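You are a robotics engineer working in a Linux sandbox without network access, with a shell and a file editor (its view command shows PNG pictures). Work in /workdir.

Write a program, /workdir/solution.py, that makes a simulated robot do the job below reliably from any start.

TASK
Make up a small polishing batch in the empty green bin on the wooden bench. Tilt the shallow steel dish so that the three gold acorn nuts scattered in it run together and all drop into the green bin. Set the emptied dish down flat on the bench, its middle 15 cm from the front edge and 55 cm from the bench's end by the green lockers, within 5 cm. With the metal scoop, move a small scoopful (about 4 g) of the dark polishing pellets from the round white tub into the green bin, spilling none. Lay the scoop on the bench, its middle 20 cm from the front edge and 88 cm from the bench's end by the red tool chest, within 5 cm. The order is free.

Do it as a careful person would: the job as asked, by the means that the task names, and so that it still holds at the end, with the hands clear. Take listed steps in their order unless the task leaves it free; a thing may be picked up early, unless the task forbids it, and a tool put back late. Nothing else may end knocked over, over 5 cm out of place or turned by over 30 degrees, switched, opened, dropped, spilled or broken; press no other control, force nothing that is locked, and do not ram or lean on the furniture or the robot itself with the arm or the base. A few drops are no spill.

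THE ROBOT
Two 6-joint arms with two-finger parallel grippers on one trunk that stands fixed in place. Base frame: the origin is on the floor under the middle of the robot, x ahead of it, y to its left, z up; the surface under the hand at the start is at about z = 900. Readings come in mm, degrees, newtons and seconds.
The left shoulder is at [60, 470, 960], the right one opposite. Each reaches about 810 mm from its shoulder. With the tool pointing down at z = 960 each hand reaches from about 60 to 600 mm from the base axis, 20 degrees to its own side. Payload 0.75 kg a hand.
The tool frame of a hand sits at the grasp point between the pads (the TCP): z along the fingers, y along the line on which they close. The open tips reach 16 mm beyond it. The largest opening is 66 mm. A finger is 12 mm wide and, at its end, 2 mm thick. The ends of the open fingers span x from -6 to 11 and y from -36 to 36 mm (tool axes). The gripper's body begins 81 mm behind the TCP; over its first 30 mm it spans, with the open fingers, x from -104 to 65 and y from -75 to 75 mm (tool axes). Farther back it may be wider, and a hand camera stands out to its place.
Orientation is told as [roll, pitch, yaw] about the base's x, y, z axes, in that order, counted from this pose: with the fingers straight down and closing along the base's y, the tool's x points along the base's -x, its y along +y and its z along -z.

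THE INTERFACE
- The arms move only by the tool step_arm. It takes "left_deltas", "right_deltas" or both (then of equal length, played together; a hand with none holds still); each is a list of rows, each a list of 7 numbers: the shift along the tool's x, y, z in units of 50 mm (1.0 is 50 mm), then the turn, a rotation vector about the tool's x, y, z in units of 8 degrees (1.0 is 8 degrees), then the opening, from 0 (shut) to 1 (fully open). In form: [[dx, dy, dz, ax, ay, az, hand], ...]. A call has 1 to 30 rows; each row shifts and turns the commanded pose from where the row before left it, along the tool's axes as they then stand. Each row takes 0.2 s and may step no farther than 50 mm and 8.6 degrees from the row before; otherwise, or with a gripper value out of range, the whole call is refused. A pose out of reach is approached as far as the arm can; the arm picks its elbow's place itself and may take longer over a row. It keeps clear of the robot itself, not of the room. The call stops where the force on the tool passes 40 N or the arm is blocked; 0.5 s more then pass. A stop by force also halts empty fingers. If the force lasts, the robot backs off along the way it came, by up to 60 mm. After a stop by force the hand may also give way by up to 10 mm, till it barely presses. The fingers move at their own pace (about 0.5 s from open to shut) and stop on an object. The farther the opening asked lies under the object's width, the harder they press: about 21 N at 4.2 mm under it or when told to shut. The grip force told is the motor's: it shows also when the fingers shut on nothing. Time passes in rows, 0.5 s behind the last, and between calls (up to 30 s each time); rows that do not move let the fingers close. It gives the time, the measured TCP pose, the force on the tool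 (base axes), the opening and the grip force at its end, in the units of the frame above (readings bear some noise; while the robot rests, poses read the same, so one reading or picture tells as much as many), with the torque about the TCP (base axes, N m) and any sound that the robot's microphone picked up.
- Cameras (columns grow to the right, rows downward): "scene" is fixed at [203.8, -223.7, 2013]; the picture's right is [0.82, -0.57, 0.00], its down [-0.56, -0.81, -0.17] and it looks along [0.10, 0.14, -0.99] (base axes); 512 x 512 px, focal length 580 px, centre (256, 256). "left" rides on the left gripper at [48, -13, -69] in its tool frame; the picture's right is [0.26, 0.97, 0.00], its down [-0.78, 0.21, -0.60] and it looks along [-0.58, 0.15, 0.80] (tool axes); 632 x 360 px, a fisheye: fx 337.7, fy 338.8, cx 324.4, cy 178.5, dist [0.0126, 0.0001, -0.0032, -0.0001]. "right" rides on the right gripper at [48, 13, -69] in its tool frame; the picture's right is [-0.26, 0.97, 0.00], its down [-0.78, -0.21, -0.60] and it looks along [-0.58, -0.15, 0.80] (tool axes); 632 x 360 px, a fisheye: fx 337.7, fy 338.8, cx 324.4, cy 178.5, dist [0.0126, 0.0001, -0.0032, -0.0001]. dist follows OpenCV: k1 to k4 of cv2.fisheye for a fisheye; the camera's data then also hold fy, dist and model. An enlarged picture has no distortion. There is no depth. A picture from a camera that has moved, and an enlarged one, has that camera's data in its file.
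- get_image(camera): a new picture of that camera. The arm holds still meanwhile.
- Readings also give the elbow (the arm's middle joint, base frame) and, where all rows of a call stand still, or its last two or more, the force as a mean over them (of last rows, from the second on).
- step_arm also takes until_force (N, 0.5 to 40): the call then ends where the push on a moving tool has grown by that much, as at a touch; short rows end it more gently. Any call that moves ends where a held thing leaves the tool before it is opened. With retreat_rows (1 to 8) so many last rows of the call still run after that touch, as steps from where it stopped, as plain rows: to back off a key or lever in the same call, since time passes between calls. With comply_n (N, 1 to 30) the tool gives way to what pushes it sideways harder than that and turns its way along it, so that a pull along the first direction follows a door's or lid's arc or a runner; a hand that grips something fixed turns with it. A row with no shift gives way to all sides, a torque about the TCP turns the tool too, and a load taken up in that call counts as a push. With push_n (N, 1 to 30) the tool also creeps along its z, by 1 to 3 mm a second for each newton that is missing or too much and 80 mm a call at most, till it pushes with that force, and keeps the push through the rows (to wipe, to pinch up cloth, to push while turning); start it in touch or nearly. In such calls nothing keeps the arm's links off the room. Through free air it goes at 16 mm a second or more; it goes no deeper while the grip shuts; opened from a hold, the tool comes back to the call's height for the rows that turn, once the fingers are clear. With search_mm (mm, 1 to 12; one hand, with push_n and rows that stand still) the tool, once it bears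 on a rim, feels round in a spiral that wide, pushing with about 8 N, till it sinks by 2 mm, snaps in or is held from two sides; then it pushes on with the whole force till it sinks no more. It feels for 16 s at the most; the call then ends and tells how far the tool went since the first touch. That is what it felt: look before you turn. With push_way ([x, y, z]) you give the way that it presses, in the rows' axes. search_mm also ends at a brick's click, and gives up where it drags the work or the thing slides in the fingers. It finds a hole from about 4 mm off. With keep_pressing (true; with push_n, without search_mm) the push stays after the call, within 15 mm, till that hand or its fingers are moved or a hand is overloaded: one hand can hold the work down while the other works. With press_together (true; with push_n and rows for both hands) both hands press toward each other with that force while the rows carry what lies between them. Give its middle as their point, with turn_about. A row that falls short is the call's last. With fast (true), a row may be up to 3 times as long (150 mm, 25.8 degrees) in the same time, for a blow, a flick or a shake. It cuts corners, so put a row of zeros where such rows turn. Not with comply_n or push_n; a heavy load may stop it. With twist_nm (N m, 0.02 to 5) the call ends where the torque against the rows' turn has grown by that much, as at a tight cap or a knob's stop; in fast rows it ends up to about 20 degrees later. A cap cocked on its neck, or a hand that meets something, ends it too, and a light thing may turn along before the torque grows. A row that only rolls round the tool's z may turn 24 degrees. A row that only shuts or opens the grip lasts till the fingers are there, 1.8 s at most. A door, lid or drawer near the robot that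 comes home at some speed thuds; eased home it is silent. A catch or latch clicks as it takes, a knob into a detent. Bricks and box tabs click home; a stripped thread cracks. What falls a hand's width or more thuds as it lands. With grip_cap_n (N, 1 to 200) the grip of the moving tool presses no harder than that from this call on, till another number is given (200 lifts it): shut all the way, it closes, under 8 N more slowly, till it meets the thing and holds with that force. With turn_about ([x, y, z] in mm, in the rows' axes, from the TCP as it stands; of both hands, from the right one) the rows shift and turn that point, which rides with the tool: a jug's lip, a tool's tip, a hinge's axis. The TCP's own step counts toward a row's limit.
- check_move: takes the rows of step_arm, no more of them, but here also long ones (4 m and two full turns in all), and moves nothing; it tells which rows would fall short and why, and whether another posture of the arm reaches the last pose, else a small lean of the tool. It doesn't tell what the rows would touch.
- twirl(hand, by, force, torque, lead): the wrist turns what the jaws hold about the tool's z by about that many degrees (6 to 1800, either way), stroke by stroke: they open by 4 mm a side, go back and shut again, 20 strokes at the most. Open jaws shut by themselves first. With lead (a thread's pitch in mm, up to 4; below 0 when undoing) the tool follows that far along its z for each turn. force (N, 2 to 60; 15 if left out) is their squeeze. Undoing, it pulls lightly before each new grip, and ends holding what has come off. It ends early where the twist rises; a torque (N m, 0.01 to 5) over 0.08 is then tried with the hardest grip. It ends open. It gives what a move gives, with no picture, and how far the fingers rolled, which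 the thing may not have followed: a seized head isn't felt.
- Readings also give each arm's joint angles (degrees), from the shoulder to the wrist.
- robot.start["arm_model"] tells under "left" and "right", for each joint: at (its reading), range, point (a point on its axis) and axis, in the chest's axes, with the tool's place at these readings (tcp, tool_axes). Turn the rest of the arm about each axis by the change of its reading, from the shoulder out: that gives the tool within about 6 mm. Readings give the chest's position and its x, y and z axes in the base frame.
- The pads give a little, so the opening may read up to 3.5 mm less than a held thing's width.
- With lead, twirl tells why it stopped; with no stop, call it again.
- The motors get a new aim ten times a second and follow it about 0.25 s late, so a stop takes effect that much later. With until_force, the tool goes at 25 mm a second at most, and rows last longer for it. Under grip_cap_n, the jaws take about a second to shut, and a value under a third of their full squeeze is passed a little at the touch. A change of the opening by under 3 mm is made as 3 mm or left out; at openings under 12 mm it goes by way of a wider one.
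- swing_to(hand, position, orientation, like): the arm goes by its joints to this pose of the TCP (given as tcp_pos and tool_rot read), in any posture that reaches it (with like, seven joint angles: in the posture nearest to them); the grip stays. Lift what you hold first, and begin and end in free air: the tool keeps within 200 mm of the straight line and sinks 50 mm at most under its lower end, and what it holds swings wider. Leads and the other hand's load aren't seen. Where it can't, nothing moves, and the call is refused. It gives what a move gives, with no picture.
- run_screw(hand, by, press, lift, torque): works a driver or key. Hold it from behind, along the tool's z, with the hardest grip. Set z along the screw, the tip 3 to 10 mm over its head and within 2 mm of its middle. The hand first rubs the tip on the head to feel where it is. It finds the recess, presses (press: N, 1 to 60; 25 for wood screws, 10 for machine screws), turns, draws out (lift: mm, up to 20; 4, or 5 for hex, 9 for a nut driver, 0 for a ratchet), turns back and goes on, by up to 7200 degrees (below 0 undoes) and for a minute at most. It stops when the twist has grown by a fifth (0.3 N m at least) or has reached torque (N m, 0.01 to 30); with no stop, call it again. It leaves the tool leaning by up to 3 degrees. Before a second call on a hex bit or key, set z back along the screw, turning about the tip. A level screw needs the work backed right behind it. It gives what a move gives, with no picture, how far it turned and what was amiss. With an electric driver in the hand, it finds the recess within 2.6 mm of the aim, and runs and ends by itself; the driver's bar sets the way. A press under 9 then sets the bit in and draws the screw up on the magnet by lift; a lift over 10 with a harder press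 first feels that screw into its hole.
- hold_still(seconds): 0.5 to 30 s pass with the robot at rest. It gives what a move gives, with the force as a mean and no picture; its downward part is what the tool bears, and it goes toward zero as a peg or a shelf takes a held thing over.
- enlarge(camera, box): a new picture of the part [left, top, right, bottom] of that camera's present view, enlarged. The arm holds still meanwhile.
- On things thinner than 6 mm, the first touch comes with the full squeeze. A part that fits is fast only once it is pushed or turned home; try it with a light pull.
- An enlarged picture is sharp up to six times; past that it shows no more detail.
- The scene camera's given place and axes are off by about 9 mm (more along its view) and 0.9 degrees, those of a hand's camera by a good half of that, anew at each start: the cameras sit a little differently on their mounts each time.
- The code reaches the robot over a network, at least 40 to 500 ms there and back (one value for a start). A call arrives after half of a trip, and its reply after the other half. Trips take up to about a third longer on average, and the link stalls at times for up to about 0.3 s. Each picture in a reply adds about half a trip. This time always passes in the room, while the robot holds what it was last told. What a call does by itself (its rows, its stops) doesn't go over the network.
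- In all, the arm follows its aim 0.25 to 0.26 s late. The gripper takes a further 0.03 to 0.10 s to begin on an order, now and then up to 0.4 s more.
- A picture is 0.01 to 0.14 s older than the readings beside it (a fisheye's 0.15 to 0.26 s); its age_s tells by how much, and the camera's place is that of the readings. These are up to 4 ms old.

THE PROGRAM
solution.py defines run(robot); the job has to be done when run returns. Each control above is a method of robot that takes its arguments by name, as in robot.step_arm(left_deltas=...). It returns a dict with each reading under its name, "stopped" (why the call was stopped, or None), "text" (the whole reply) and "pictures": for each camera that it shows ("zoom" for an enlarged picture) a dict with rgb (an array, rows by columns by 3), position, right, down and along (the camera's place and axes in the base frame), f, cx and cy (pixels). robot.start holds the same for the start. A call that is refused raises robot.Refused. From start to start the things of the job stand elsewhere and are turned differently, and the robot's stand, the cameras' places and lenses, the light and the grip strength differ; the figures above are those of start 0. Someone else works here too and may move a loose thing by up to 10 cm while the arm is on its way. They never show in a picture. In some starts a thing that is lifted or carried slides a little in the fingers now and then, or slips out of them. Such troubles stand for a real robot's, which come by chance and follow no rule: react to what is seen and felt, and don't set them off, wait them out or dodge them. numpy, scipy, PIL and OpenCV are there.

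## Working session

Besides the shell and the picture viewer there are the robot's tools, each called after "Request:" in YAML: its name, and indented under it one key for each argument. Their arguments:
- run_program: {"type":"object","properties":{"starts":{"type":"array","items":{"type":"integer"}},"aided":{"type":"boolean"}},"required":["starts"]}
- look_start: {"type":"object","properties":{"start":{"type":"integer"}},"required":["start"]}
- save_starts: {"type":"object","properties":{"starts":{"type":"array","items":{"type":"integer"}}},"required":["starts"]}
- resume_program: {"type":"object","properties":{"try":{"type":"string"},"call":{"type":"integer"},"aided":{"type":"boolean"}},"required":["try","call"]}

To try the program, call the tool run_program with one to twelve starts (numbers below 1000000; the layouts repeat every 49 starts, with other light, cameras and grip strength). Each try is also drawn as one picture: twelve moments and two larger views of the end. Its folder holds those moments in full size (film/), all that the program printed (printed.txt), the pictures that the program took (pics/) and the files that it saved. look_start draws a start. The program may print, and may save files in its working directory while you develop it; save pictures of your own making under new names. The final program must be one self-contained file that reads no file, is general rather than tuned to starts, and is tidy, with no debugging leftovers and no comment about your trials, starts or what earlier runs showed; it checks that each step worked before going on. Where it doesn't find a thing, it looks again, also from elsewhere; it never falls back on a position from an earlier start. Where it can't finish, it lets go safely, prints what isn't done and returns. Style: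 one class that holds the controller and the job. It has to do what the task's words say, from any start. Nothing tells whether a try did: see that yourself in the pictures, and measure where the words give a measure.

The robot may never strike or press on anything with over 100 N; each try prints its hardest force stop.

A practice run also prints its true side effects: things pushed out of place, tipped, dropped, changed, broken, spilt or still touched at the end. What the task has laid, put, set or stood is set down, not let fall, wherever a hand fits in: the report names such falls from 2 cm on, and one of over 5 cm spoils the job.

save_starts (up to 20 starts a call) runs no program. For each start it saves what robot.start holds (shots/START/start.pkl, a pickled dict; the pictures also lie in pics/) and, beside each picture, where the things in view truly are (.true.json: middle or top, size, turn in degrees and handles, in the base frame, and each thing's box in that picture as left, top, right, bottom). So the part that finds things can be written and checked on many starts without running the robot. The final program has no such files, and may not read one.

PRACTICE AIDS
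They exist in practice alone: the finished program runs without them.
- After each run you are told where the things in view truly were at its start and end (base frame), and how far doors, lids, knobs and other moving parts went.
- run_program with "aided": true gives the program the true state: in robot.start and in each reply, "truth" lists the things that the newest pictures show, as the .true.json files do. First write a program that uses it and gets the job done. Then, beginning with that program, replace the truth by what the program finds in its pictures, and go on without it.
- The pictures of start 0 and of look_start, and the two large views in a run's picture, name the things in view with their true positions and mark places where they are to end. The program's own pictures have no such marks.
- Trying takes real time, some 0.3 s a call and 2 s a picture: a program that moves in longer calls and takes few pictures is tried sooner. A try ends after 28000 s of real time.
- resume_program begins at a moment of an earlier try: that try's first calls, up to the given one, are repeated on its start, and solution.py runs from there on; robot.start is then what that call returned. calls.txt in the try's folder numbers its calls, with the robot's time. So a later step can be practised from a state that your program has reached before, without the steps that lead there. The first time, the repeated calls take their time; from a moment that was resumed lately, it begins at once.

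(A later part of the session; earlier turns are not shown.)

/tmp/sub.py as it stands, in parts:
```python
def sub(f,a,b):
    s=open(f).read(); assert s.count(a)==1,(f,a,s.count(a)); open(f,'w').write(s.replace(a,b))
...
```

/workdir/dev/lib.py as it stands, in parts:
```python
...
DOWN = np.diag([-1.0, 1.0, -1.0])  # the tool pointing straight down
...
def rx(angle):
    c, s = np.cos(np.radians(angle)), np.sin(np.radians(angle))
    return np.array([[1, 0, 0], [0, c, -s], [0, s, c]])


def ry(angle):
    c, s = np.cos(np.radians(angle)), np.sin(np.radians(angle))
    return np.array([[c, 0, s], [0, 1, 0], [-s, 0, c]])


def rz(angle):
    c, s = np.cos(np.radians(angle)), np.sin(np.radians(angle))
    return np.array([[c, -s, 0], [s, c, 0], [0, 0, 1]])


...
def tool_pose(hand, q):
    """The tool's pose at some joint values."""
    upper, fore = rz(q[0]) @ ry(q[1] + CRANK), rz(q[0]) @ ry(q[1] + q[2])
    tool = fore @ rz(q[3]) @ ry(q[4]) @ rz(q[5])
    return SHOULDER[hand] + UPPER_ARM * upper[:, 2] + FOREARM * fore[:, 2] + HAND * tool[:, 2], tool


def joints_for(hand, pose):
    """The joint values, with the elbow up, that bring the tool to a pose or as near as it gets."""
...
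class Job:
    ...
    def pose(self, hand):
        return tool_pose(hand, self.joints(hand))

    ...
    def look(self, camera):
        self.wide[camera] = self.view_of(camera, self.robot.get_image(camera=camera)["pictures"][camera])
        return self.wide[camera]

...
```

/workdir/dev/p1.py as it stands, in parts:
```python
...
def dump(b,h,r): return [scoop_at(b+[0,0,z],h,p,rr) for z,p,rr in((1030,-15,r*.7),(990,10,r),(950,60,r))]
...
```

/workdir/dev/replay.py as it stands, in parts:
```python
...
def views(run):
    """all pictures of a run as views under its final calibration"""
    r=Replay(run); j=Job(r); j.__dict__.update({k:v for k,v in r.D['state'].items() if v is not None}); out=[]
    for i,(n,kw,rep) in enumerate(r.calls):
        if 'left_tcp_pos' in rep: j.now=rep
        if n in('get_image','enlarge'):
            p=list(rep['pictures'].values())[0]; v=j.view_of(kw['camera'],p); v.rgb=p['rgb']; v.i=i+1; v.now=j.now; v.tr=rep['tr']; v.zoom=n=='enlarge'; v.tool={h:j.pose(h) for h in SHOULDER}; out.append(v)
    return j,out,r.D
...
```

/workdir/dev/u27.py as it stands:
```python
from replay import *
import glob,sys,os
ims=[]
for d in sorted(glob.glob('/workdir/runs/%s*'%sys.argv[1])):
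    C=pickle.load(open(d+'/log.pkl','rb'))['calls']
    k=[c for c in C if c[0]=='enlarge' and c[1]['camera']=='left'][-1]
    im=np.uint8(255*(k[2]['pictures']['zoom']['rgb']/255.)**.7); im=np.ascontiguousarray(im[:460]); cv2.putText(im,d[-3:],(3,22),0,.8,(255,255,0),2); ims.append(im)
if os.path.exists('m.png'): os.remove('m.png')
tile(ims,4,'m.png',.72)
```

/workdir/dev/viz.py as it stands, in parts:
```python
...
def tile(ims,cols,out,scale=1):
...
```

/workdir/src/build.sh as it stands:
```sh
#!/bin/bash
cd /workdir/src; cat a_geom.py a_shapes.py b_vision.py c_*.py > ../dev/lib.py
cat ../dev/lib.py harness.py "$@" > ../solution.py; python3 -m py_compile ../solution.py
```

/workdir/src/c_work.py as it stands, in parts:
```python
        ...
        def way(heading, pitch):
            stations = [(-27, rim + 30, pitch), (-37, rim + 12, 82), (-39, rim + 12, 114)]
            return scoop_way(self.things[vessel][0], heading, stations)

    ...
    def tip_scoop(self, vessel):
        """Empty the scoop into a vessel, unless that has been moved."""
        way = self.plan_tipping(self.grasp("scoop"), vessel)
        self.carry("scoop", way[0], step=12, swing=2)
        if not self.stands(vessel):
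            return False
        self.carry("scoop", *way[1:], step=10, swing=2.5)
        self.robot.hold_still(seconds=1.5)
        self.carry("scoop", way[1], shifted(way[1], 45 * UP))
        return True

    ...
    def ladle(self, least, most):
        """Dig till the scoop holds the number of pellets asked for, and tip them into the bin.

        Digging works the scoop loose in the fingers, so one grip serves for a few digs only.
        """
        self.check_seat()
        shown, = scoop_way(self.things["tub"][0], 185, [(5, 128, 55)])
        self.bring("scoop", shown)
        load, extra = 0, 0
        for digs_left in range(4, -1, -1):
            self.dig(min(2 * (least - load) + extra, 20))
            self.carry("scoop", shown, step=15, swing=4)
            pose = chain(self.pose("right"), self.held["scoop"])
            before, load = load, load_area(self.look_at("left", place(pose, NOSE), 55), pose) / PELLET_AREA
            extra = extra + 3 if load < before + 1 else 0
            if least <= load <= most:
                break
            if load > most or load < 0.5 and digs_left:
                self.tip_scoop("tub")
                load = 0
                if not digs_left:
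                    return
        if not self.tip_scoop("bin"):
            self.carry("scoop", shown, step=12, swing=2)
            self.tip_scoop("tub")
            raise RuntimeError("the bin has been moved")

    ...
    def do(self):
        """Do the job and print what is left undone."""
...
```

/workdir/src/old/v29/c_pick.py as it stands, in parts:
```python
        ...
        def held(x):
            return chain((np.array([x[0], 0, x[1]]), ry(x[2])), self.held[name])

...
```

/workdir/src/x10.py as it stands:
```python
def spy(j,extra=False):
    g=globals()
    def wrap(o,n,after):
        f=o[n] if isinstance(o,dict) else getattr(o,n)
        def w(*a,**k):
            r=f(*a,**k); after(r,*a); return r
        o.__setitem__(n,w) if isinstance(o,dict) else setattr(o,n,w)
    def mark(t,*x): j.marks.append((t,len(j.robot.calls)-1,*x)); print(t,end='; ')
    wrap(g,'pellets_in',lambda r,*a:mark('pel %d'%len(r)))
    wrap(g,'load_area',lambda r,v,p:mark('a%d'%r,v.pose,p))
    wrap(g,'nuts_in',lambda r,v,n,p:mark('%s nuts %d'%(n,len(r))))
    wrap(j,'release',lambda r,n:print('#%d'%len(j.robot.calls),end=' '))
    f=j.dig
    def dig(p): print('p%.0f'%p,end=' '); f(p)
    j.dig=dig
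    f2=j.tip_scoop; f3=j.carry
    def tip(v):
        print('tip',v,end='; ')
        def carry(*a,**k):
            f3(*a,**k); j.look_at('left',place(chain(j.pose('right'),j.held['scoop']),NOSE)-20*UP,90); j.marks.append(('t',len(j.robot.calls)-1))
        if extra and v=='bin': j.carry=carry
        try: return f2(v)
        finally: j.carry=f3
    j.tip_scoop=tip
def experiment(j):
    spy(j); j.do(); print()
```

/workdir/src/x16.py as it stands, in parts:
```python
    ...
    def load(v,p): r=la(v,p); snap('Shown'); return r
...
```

View /workdir/dev/m.png

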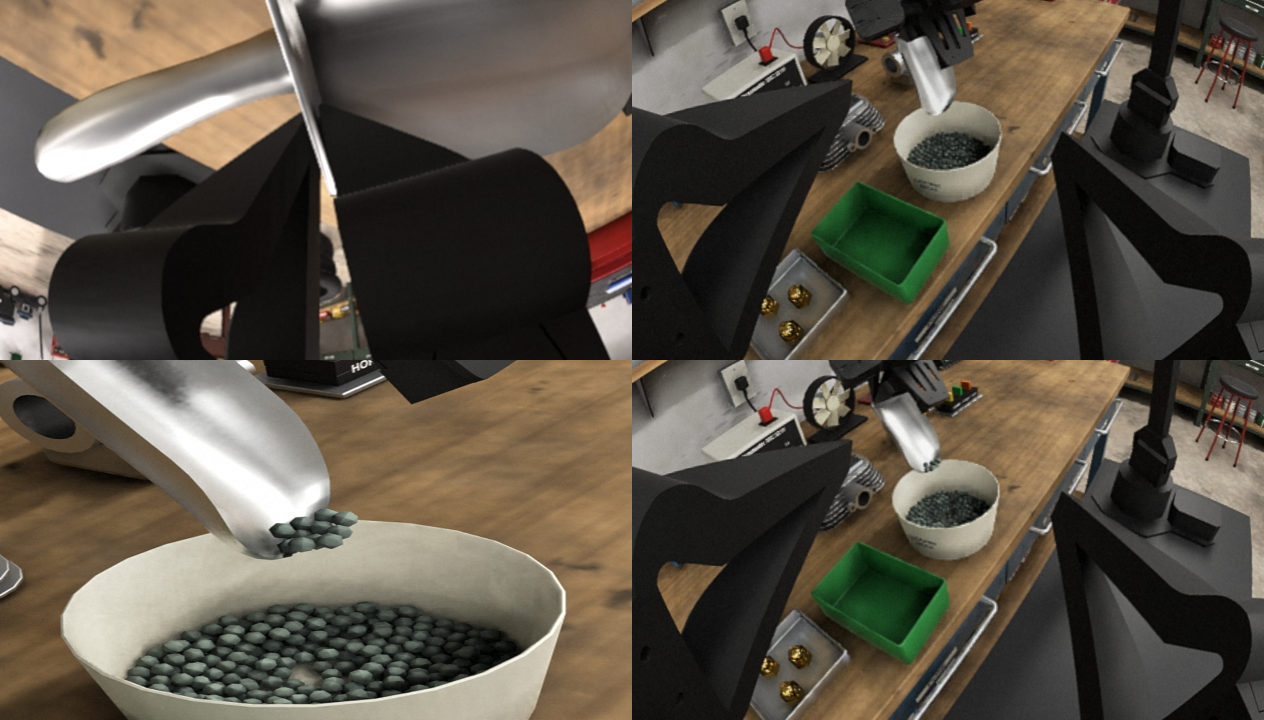

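```bash
cd /workdir/dev; ls ../runs | sed 's/_.*//' | uniq -c | tail -16 | tr '\n' ' '; du -sh ../runs; df -h /workdir | tail -1; cat > u29.py <<'E'
from replay import *
import sys,glob,os
out=[]
for d in sorted(sum([glob.glob('/workdir/runs/%s*'%a) for a in sys.argv[1:]],[])):
    if not os.path.exists(d+'/log.pkl'): continue
    D=pickle.load(open(d+'/log.pkl','rb')); z=D['state']['zero']['right']; seq=[]
    for i,(n,kw,rep) in enumerate(D['calls']):
        if 'right_tcp_pos' not in rep: continue
        if 0.5<rep['right_width']<6 and rep['right_grip_force']>5:
            r,p,y=rep['right_tool_rot']; pose=(np.array(rep['right_tcp_pos']),rz(y)@ry(p)@rx(r)@DOWN); q=joints_for('right',pose)+z; P=tool_pose('right',q)
            c=(np.array(rep['tr']['flour scoop'][0]['centre'])-P[0])@P[1] if 'flour scoop' in rep['tr'] else np.full(3,np.nan)
            seq.append([i+1,rep['right_width'],rep['right_grip_force'],*c,np.degrees(np.arccos(-P[1][2,2])),P[0][2]])
        elif seq: out.append((os.path.basename(d),np.array(seq),rep['right_width'])); seq=[]
pickle.dump(out,open('seat.pkl','wb')); print(len(out))
E
python3 u29.py 036 037 038 039 040
```

```text
      2 028       6 029       8 030       6 031       8 032      12 033       1 034       6 035       8 036       8 037      12 038      12 039      12 040      10 041       6 042      12 043 15G	../runs
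/dev/vda        252G   17G   65G  21% /
74
```

```bash
cd /workdir/dev; cat > u30.py <<'E'
import pickle,numpy as np,cv2,os
np.set_printoptions(precision=1,suppress=True,linewidth=220)
S=pickle.load(open('seat.pkl','rb'))
im=np.full((600,1200,3),255,np.uint8)
rng=np.random.default_rng(0); P=[]
for name,s,w in S:
    if len(s)<6: continue
    ok=~np.isnan(s[:,5]); z0=s[ok,5][0]; col=tuple(int(c) for c in rng.integers(0,220,3))
    pts=np.int32(np.c_[np.arange(len(s))[ok]*10+10,450-(s[ok,5]-z0)*20]); cv2.polylines(im,[pts],False,col,1)
    for r in s[ok]: cv2.circle(im,(int(750+(r[5]-z0)*20),int(300-(r[1]-s[0,1])*200)),2,col,-1); P.append((r[5]-z0,r[1]-s[0,1],r[1]))
    print(name[:3],name[9:],len(s),'z0 %.0f max slide %.1f end %.1f'%(z0,np.max(s[ok,5]-z0),s[ok,5][-1]-z0),'w',s[0,1],s[:,1].min(),s[:,1].max(),'LOST' if w<1 else '') if np.max(s[ok,5]-z0)>5 or w<1 else 0
for k in range(0,21,5): cv2.line(im,(0,450-k*20),(600,450-k*20),(200,200,200)); cv2.line(im,(750+k*20,0),(750+k*20,600),(200,200,200))
if os.path.exists('m.png'): os.remove('m.png')
cv2.imwrite('m.png',im)
E
python3 u30.py
```

```text
036 1 31 z0 12 max slide 29.4 end 22.7 w 1.8 1.8 1.8 
036 14 30 z0 21 max slide 11.6 end 7.1 w 1.7 1.7 1.7 
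036 27 18 z0 13 max slide 10.5 end 9.8 w 1.9 1.9 1.9 
036 28 11 z0 12 max slide 24.3 end 24.3 w 1.8 1.7 1.8 LOST
036 7 42 z0 16 max slide 25.9 end 25.9 w 1.8 1.8 1.8 
036 8 20 z0 11 max slide 18.1 end 13.7 w 1.9 1.9 1.9 
037 1 25 z0 12 max slide 23.3 end 22.4 w 1.8 1.8 1.8 
037 14 24 z0 14 max slide 17.9 end 8.6 w 1.7 1.7 1.7 
037 2 43 z0 10 max slide 12.8 end 12.2 w 1.9 1.9 1.9 
037 21 36 z0 17 max slide 7.5 end 7.5 w 2.0 2.0 2.0 
037 28 31 z0 11 max slide 7.6 end 4.3 w 1.8 1.8 1.8 
037 48 19 z0 10 max slide 11.8 end 9.2 w 1.7 1.7 1.7 
037 7 31 z0 11 max slide 12.8 end 12.2 w 1.8 1.8 1.8 
037 8 26 z0 10 max slide 16.2 end 9.9 w 1.9 1.9 1.9 
038 107 19 z0 14 max slide 5.4 end 0.3 w 2.0 2.0 2.0 
038 115 26 z0 16 max slide 21.9 end 21.6 w 1.8 1.8 1.8 
038 118 24 z0 14 max slide 21.0 end 17.5 w 1.8 1.8 1.8 
038 124 43 z0 11 max slide 10.1 end 3.7 w 1.8 1.8 1.8 
038 129 42 z0 12 max slide 11.3 end 7.7 w 1.9 1.9 1.9 
039 130 28 z0 10 max slide 7.2 end 6.7 w 1.8 1.8 1.8 
039 138 7 z0 12 max slide 18.3 end 16.6 w 1.9 1.9 1.9 
039 139 19 z0 14 max slide 12.7 end 10.0 w 1.9 1.9 1.9 
039 140 32 z0 13 max slide 11.0 end 1.9 w 1.8 1.8 1.8 
039 141 19 z0 15 max slide 12.9 end 11.9 w 1.8 1.8 1.8 
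039 142 28 z0 18 max slide 8.8 end 7.4 w 2.0 2.0 2.0 
039 142 38 z0 16 max slide 14.1 end 12.5 w 2.0 2.0 2.0 
039 144 41 z0 13 max slide 6.7 end 1.3 w 1.7 1.7 3.6 
039 145 43 z0 14 max slide 8.4 end 7.8 w 1.8 1.8 1.8 
040 130 30 z0 9 max slide 10.3 end 10.3 w 1.8 1.8 1.8 
040 144 24 z0 12 max slide 26.8 end 23.7 w 1.7 1.7 1.9 
040 171 44 z0 11 max slide 6.8 end -0.3 w 1.8 1.8 1.8 
040 180 42 z0 12 max slide 21.7 end 20.2 w 1.9 1.9 1.9 
040 186 48 z0 15 max slide 16.3 end 9.8 w 1.9 1.9 1.9 
040 195 47 z0 11 max slide 7.5 end 1.7 w 1.9 1.9 1.9 
040 195 18 z0 11 max slide 5.9 end -0.2 w 1.9 1.9 1.9 
```

View /workdir/dev/m.png

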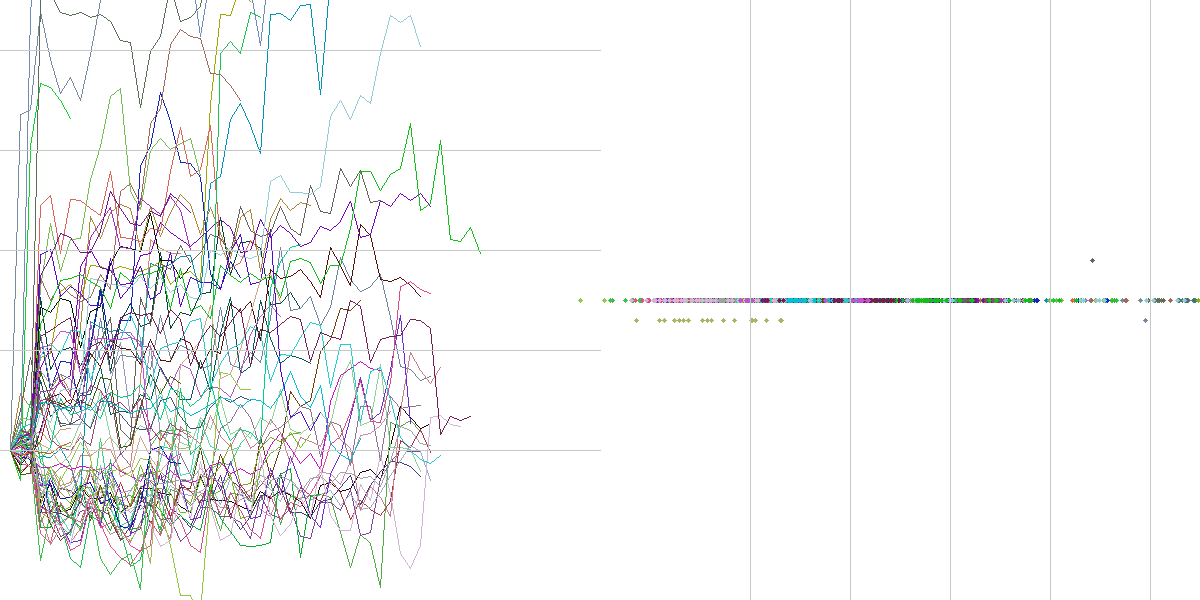

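```bash
cd /workdir/dev; cat > u31.py <<'E'
from replay import *
import sys,os
S=pickle.load(open('seat.pkl','rb')); ims=[]
for name,s,w in S:
    if name in sys.argv[1:] and np.nanmax(s[:,5]-s[0,5])>15:
        print(name); print(np.int32(s[::2][:,[0,3,4,5,6,7]]).T)
        C=pickle.load(open('/workdir/runs/'+name+'/log.pkl','rb'))['calls']
        k=[i for i in range(int(s[0,0])-1,int(s[-1,0])) if C[i][0]=='get_image' and C[i][1]['camera']=='right']
        z=[i for i in range(int(s[0,0])-1,int(s[-1,0])) if C[i][0]=='enlarge' and C[i][1]['camera']=='left']
        for i in (k[0],k[1],k[-1],z[-1]):
            im=cv2.resize(list(C[i][2]['pictures'].values())[0]['rgb'],(632,360)); cv2.putText(im,name[9:]+' %d'%(i+1),(5,25),0,.8,(255,255,0),2); ims.append(im)
if os.path.exists('m.png'): os.remove('m.png')
tile(ims,4,'m.png',.62)
E
python3 u31.py 040_start144 040_start180 038_start115 038_start118
```

```text
038_start115
[[  61   64   67   71   73   75   80   82   84   89   91   93   96]
 [  31   32   12   15   14   12   15   15   12   12    9   31   31]
 [  15   15   24   24   27   24   23   27   24   23   22   29   28]
 [  15   18   14   10   12   15    9   12   14   15   18   35   37]
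 [   6    7   55   78   44   54   78   44   54  114   44    3   19]
 [ 932 1031 1155 1093 1035 1150 1095 1035 1152 1077 1124 1103  961]]
038_start118
[[  60   63   66   70   72   75   79   81   84   88   90   93]
 [  20   20   19   19   19   19   19   17   17   18   22   22]
 [  25   25   19   19   19   18   19   18   19   21   15   14]
 [  14   15   21   21   21   22   27   30   34   34   32   32]
 [   1   10   55   78   55   56   78   55   71  113    6    0]
 [ 934 1029 1139 1082 1132 1150 1082 1133 1136 1077 1105  964]]
040_start144
[[  83   86   89   93   95   98  102  104  107  111  113  116]
 [  25   25   15   15   16   17   18   18   13   15   19   19]
 [  26   25   24   22   24   24   23   24   23   21   15   15]
 [  11   12   34   33   33   33   32   31   35   33   38   38]
 [   8    5   55   77   54   55   77   54   60  113    2    1]
 [ 936 1037 1141 1080 1132 1149 1079 1131 1128 1075 1115  963]]
040_start180
[[  89   92   95   99  101  104  108  110  113  117  119  122  126  128  131  135  137  140  144  146  149]
 [  24   24   26   26   26   26   26   27   26   26   26   27   26   25   26   26   25   25   25   20   20]
 [  23   22   21   21   21   21   21   21   21   21   20   20   20   21   21   20   21   20   19   22   22]
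 [  11   12   13   14   20   20   19   19   19   19   21   21   21   25   24   24   28   28   29   33   33]
 [   8    4   54   78   54   54   78   54   54   78   54   54   78   54   54   78   54   70  114    4    4]
 [ 929 1025 1138 1085 1133 1131 1084 1131 1136 1086 1129 1135 1086 1127 1136 1085 1128 1132 1077 1075  960]]
```

View /workdir/dev/m.png

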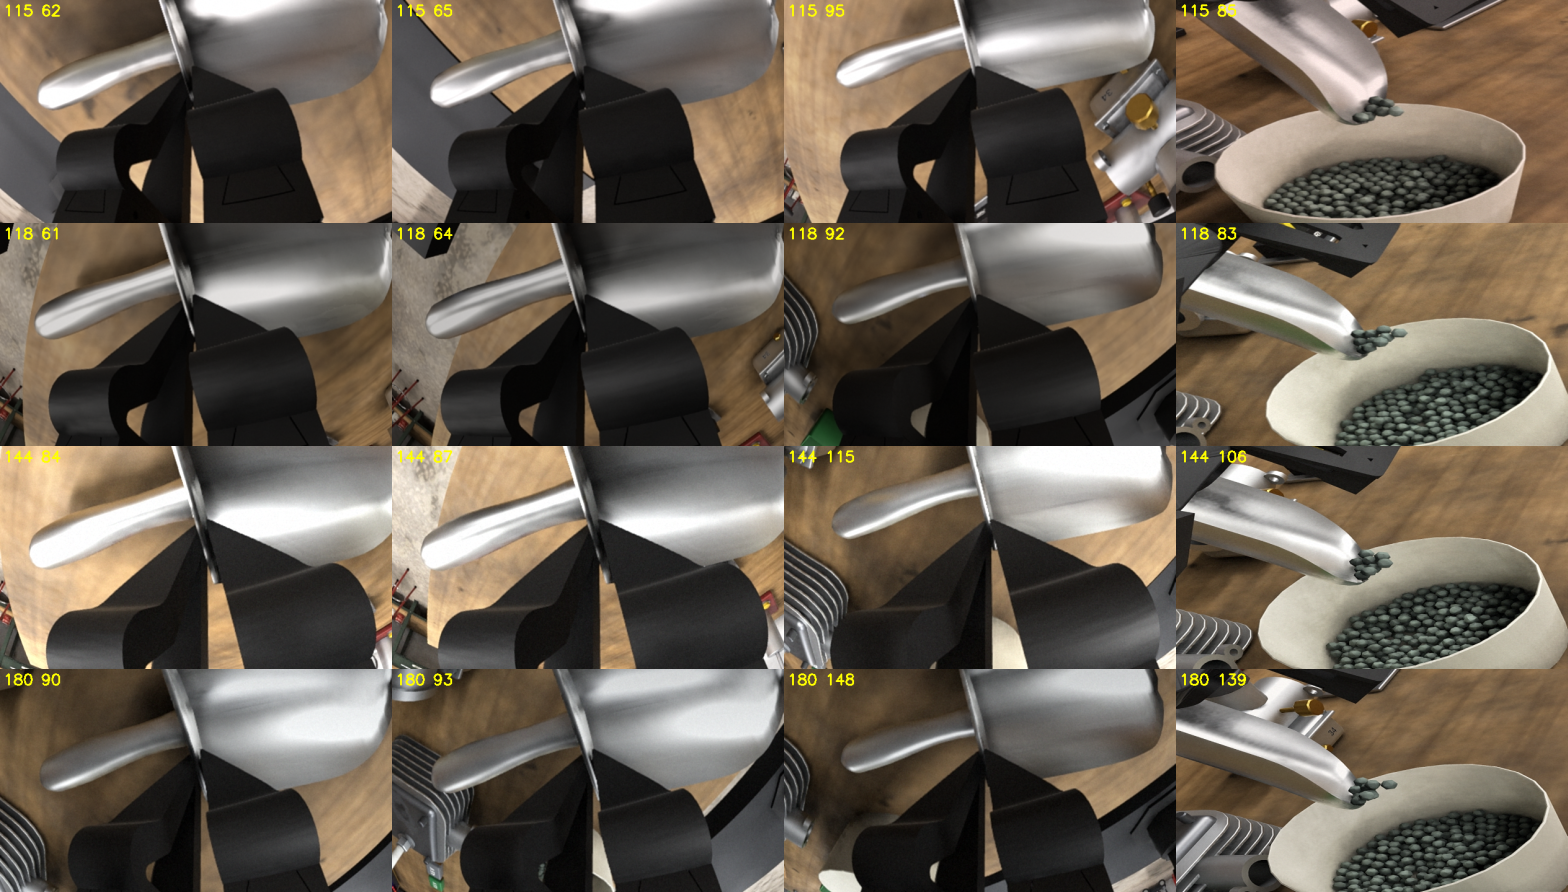

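```bash
cd /workdir/dev; sed -i "s/    k=\[c for c in C if c\[0\]=='enlarge' and c\[1\]\['camera'\]=='left'\]\[-1\]/    k=[c for c in C if c[0]=='enlarge' and c[1]['camera']=='left']\n    if not k: continue\n    k=k[-1]/" u27.py; python3 u27.py 043; cat > u32.py <<'E'
import pickle,glob,numpy as np
R=[]
for run in ('041','042','043'):
    for f in glob.glob('/workdir/runs/%s*/**/rec.pkl'%run,recursive=True):
        for s,p,A in pickle.load(open(f,'rb')):
            a=[x[0] for x in A]
            if run=='043' and s==1: b,c=a[0],a[1]
            else: b,c=a[-2],a[-1]
            if b>120 and c>100: R.append((int(run),s,p,b,c-b))
R=np.array(R)
for run in (41,42,43):
  for lo,hi in ((40,62),(62,80)):
    r=R[(R[:,0]==run)&(R[:,2]>lo)&(R[:,2]<hi)]
    print(run,lo,hi,*['%d-%d: %d/%d'%(a,b,(r[(r[:,3]>=a)&(r[:,3]<b),4]<-22).sum(),((r[:,3]>=a)&(r[:,3]<b)).sum()) for a,b in ((120,200),(200,245),(245,280),(280,315),(315,350),(350,500))],sep=' | ')
E
python3 u32.py
```

```text
41 | 40 | 62 | 120-200: 0/1 | 200-245: 0/7 | 245-280: 0/5 | 280-315: 0/5 | 315-350: 0/2 | 350-500: 1/4
41 | 62 | 80 | 120-200: 0/24 | 200-245: 2/33 | 245-280: 1/26 | 280-315: 7/43 | 315-350: 6/40 | 350-500: 12/34
42 | 40 | 62 | 120-200: 0/0 | 200-245: 1/1 | 245-280: 0/1 | 280-315: 0/2 | 315-350: 1/3 | 350-500: 0/3
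42 | 62 | 80 | 120-200: 0/0 | 200-245: 3/10 | 245-280: 2/12 | 280-315: 5/15 | 315-350: 5/24 | 350-500: 9/24
43 | 40 | 62 | 120-200: 0/0 | 200-245: 0/10 | 245-280: 0/17 | 280-315: 2/20 | 315-350: 0/20 | 350-500: 4/16
43 | 62 | 80 | 120-200: 0/0 | 200-245: 1/10 | 245-280: 2/22 | 280-315: 2/28 | 315-350: 2/21 | 350-500: 4/18
```

View /workdir/dev/m.png

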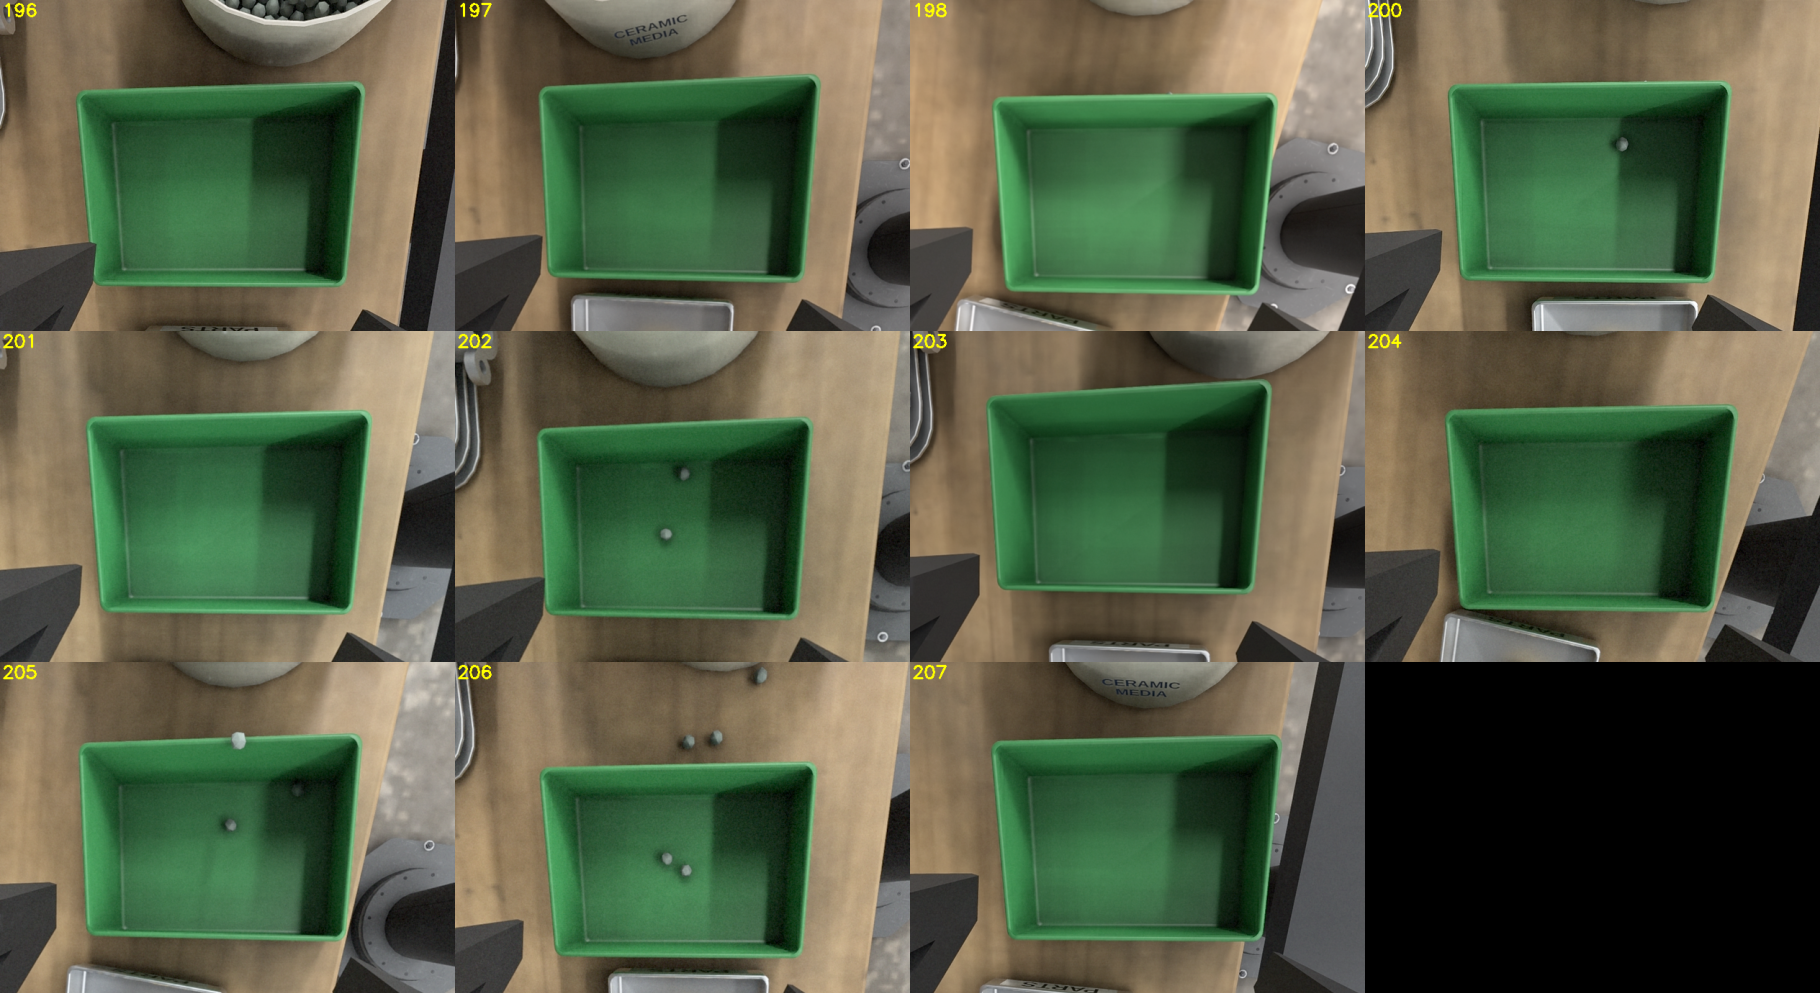

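```bash
cd /workdir/src; mkdir -p old/v43; cp a_*.py b_*.py c_*.py old/v43/; cat /tmp/sub.py; python3 - <<'E'
import sys; sys.path.insert(0,'/tmp')
from sub import *
sub('c_work.py','self.carry("scoop", way[0], step=12, swing=2)','self.carry("scoop", way[0], step=30)  # briskly, as a load creeps off the nose with time')
sub('c_work.py','self.carry("scoop", shown, step=12, swing=2)','self.carry("scoop", shown, step=30)')
E
cat > x20.py <<'E'
def experiment(j):
    spy(j); g=globals(); f=g['load_area']
    def la(v,p):
        j.look('right'); j.marks.append(('seat',len(j.robot.calls)-1,j.held['scoop'],j.pose('right'))); return f(v,p)
    g['load_area']=la
    j.do(); print()
E
sed '/^def experiment/,$d' x10.py > spy.py; ./build.sh spy.py x20.py
```

```text
def sub(f,a,b):
    s=open(f).read(); assert s.count(a)==1,(f,a,s.count(a)); open(f,'w').write(s.replace(a,b))
def cut(f,a,b,new):
    s=open(f).read(); assert s.count(a)==1,(f,a,s.count(a)); i=s.index(a); k=s.index(b,i) if b else len(s); open(f,'w').write(s[:i]+new+s[k:])
```

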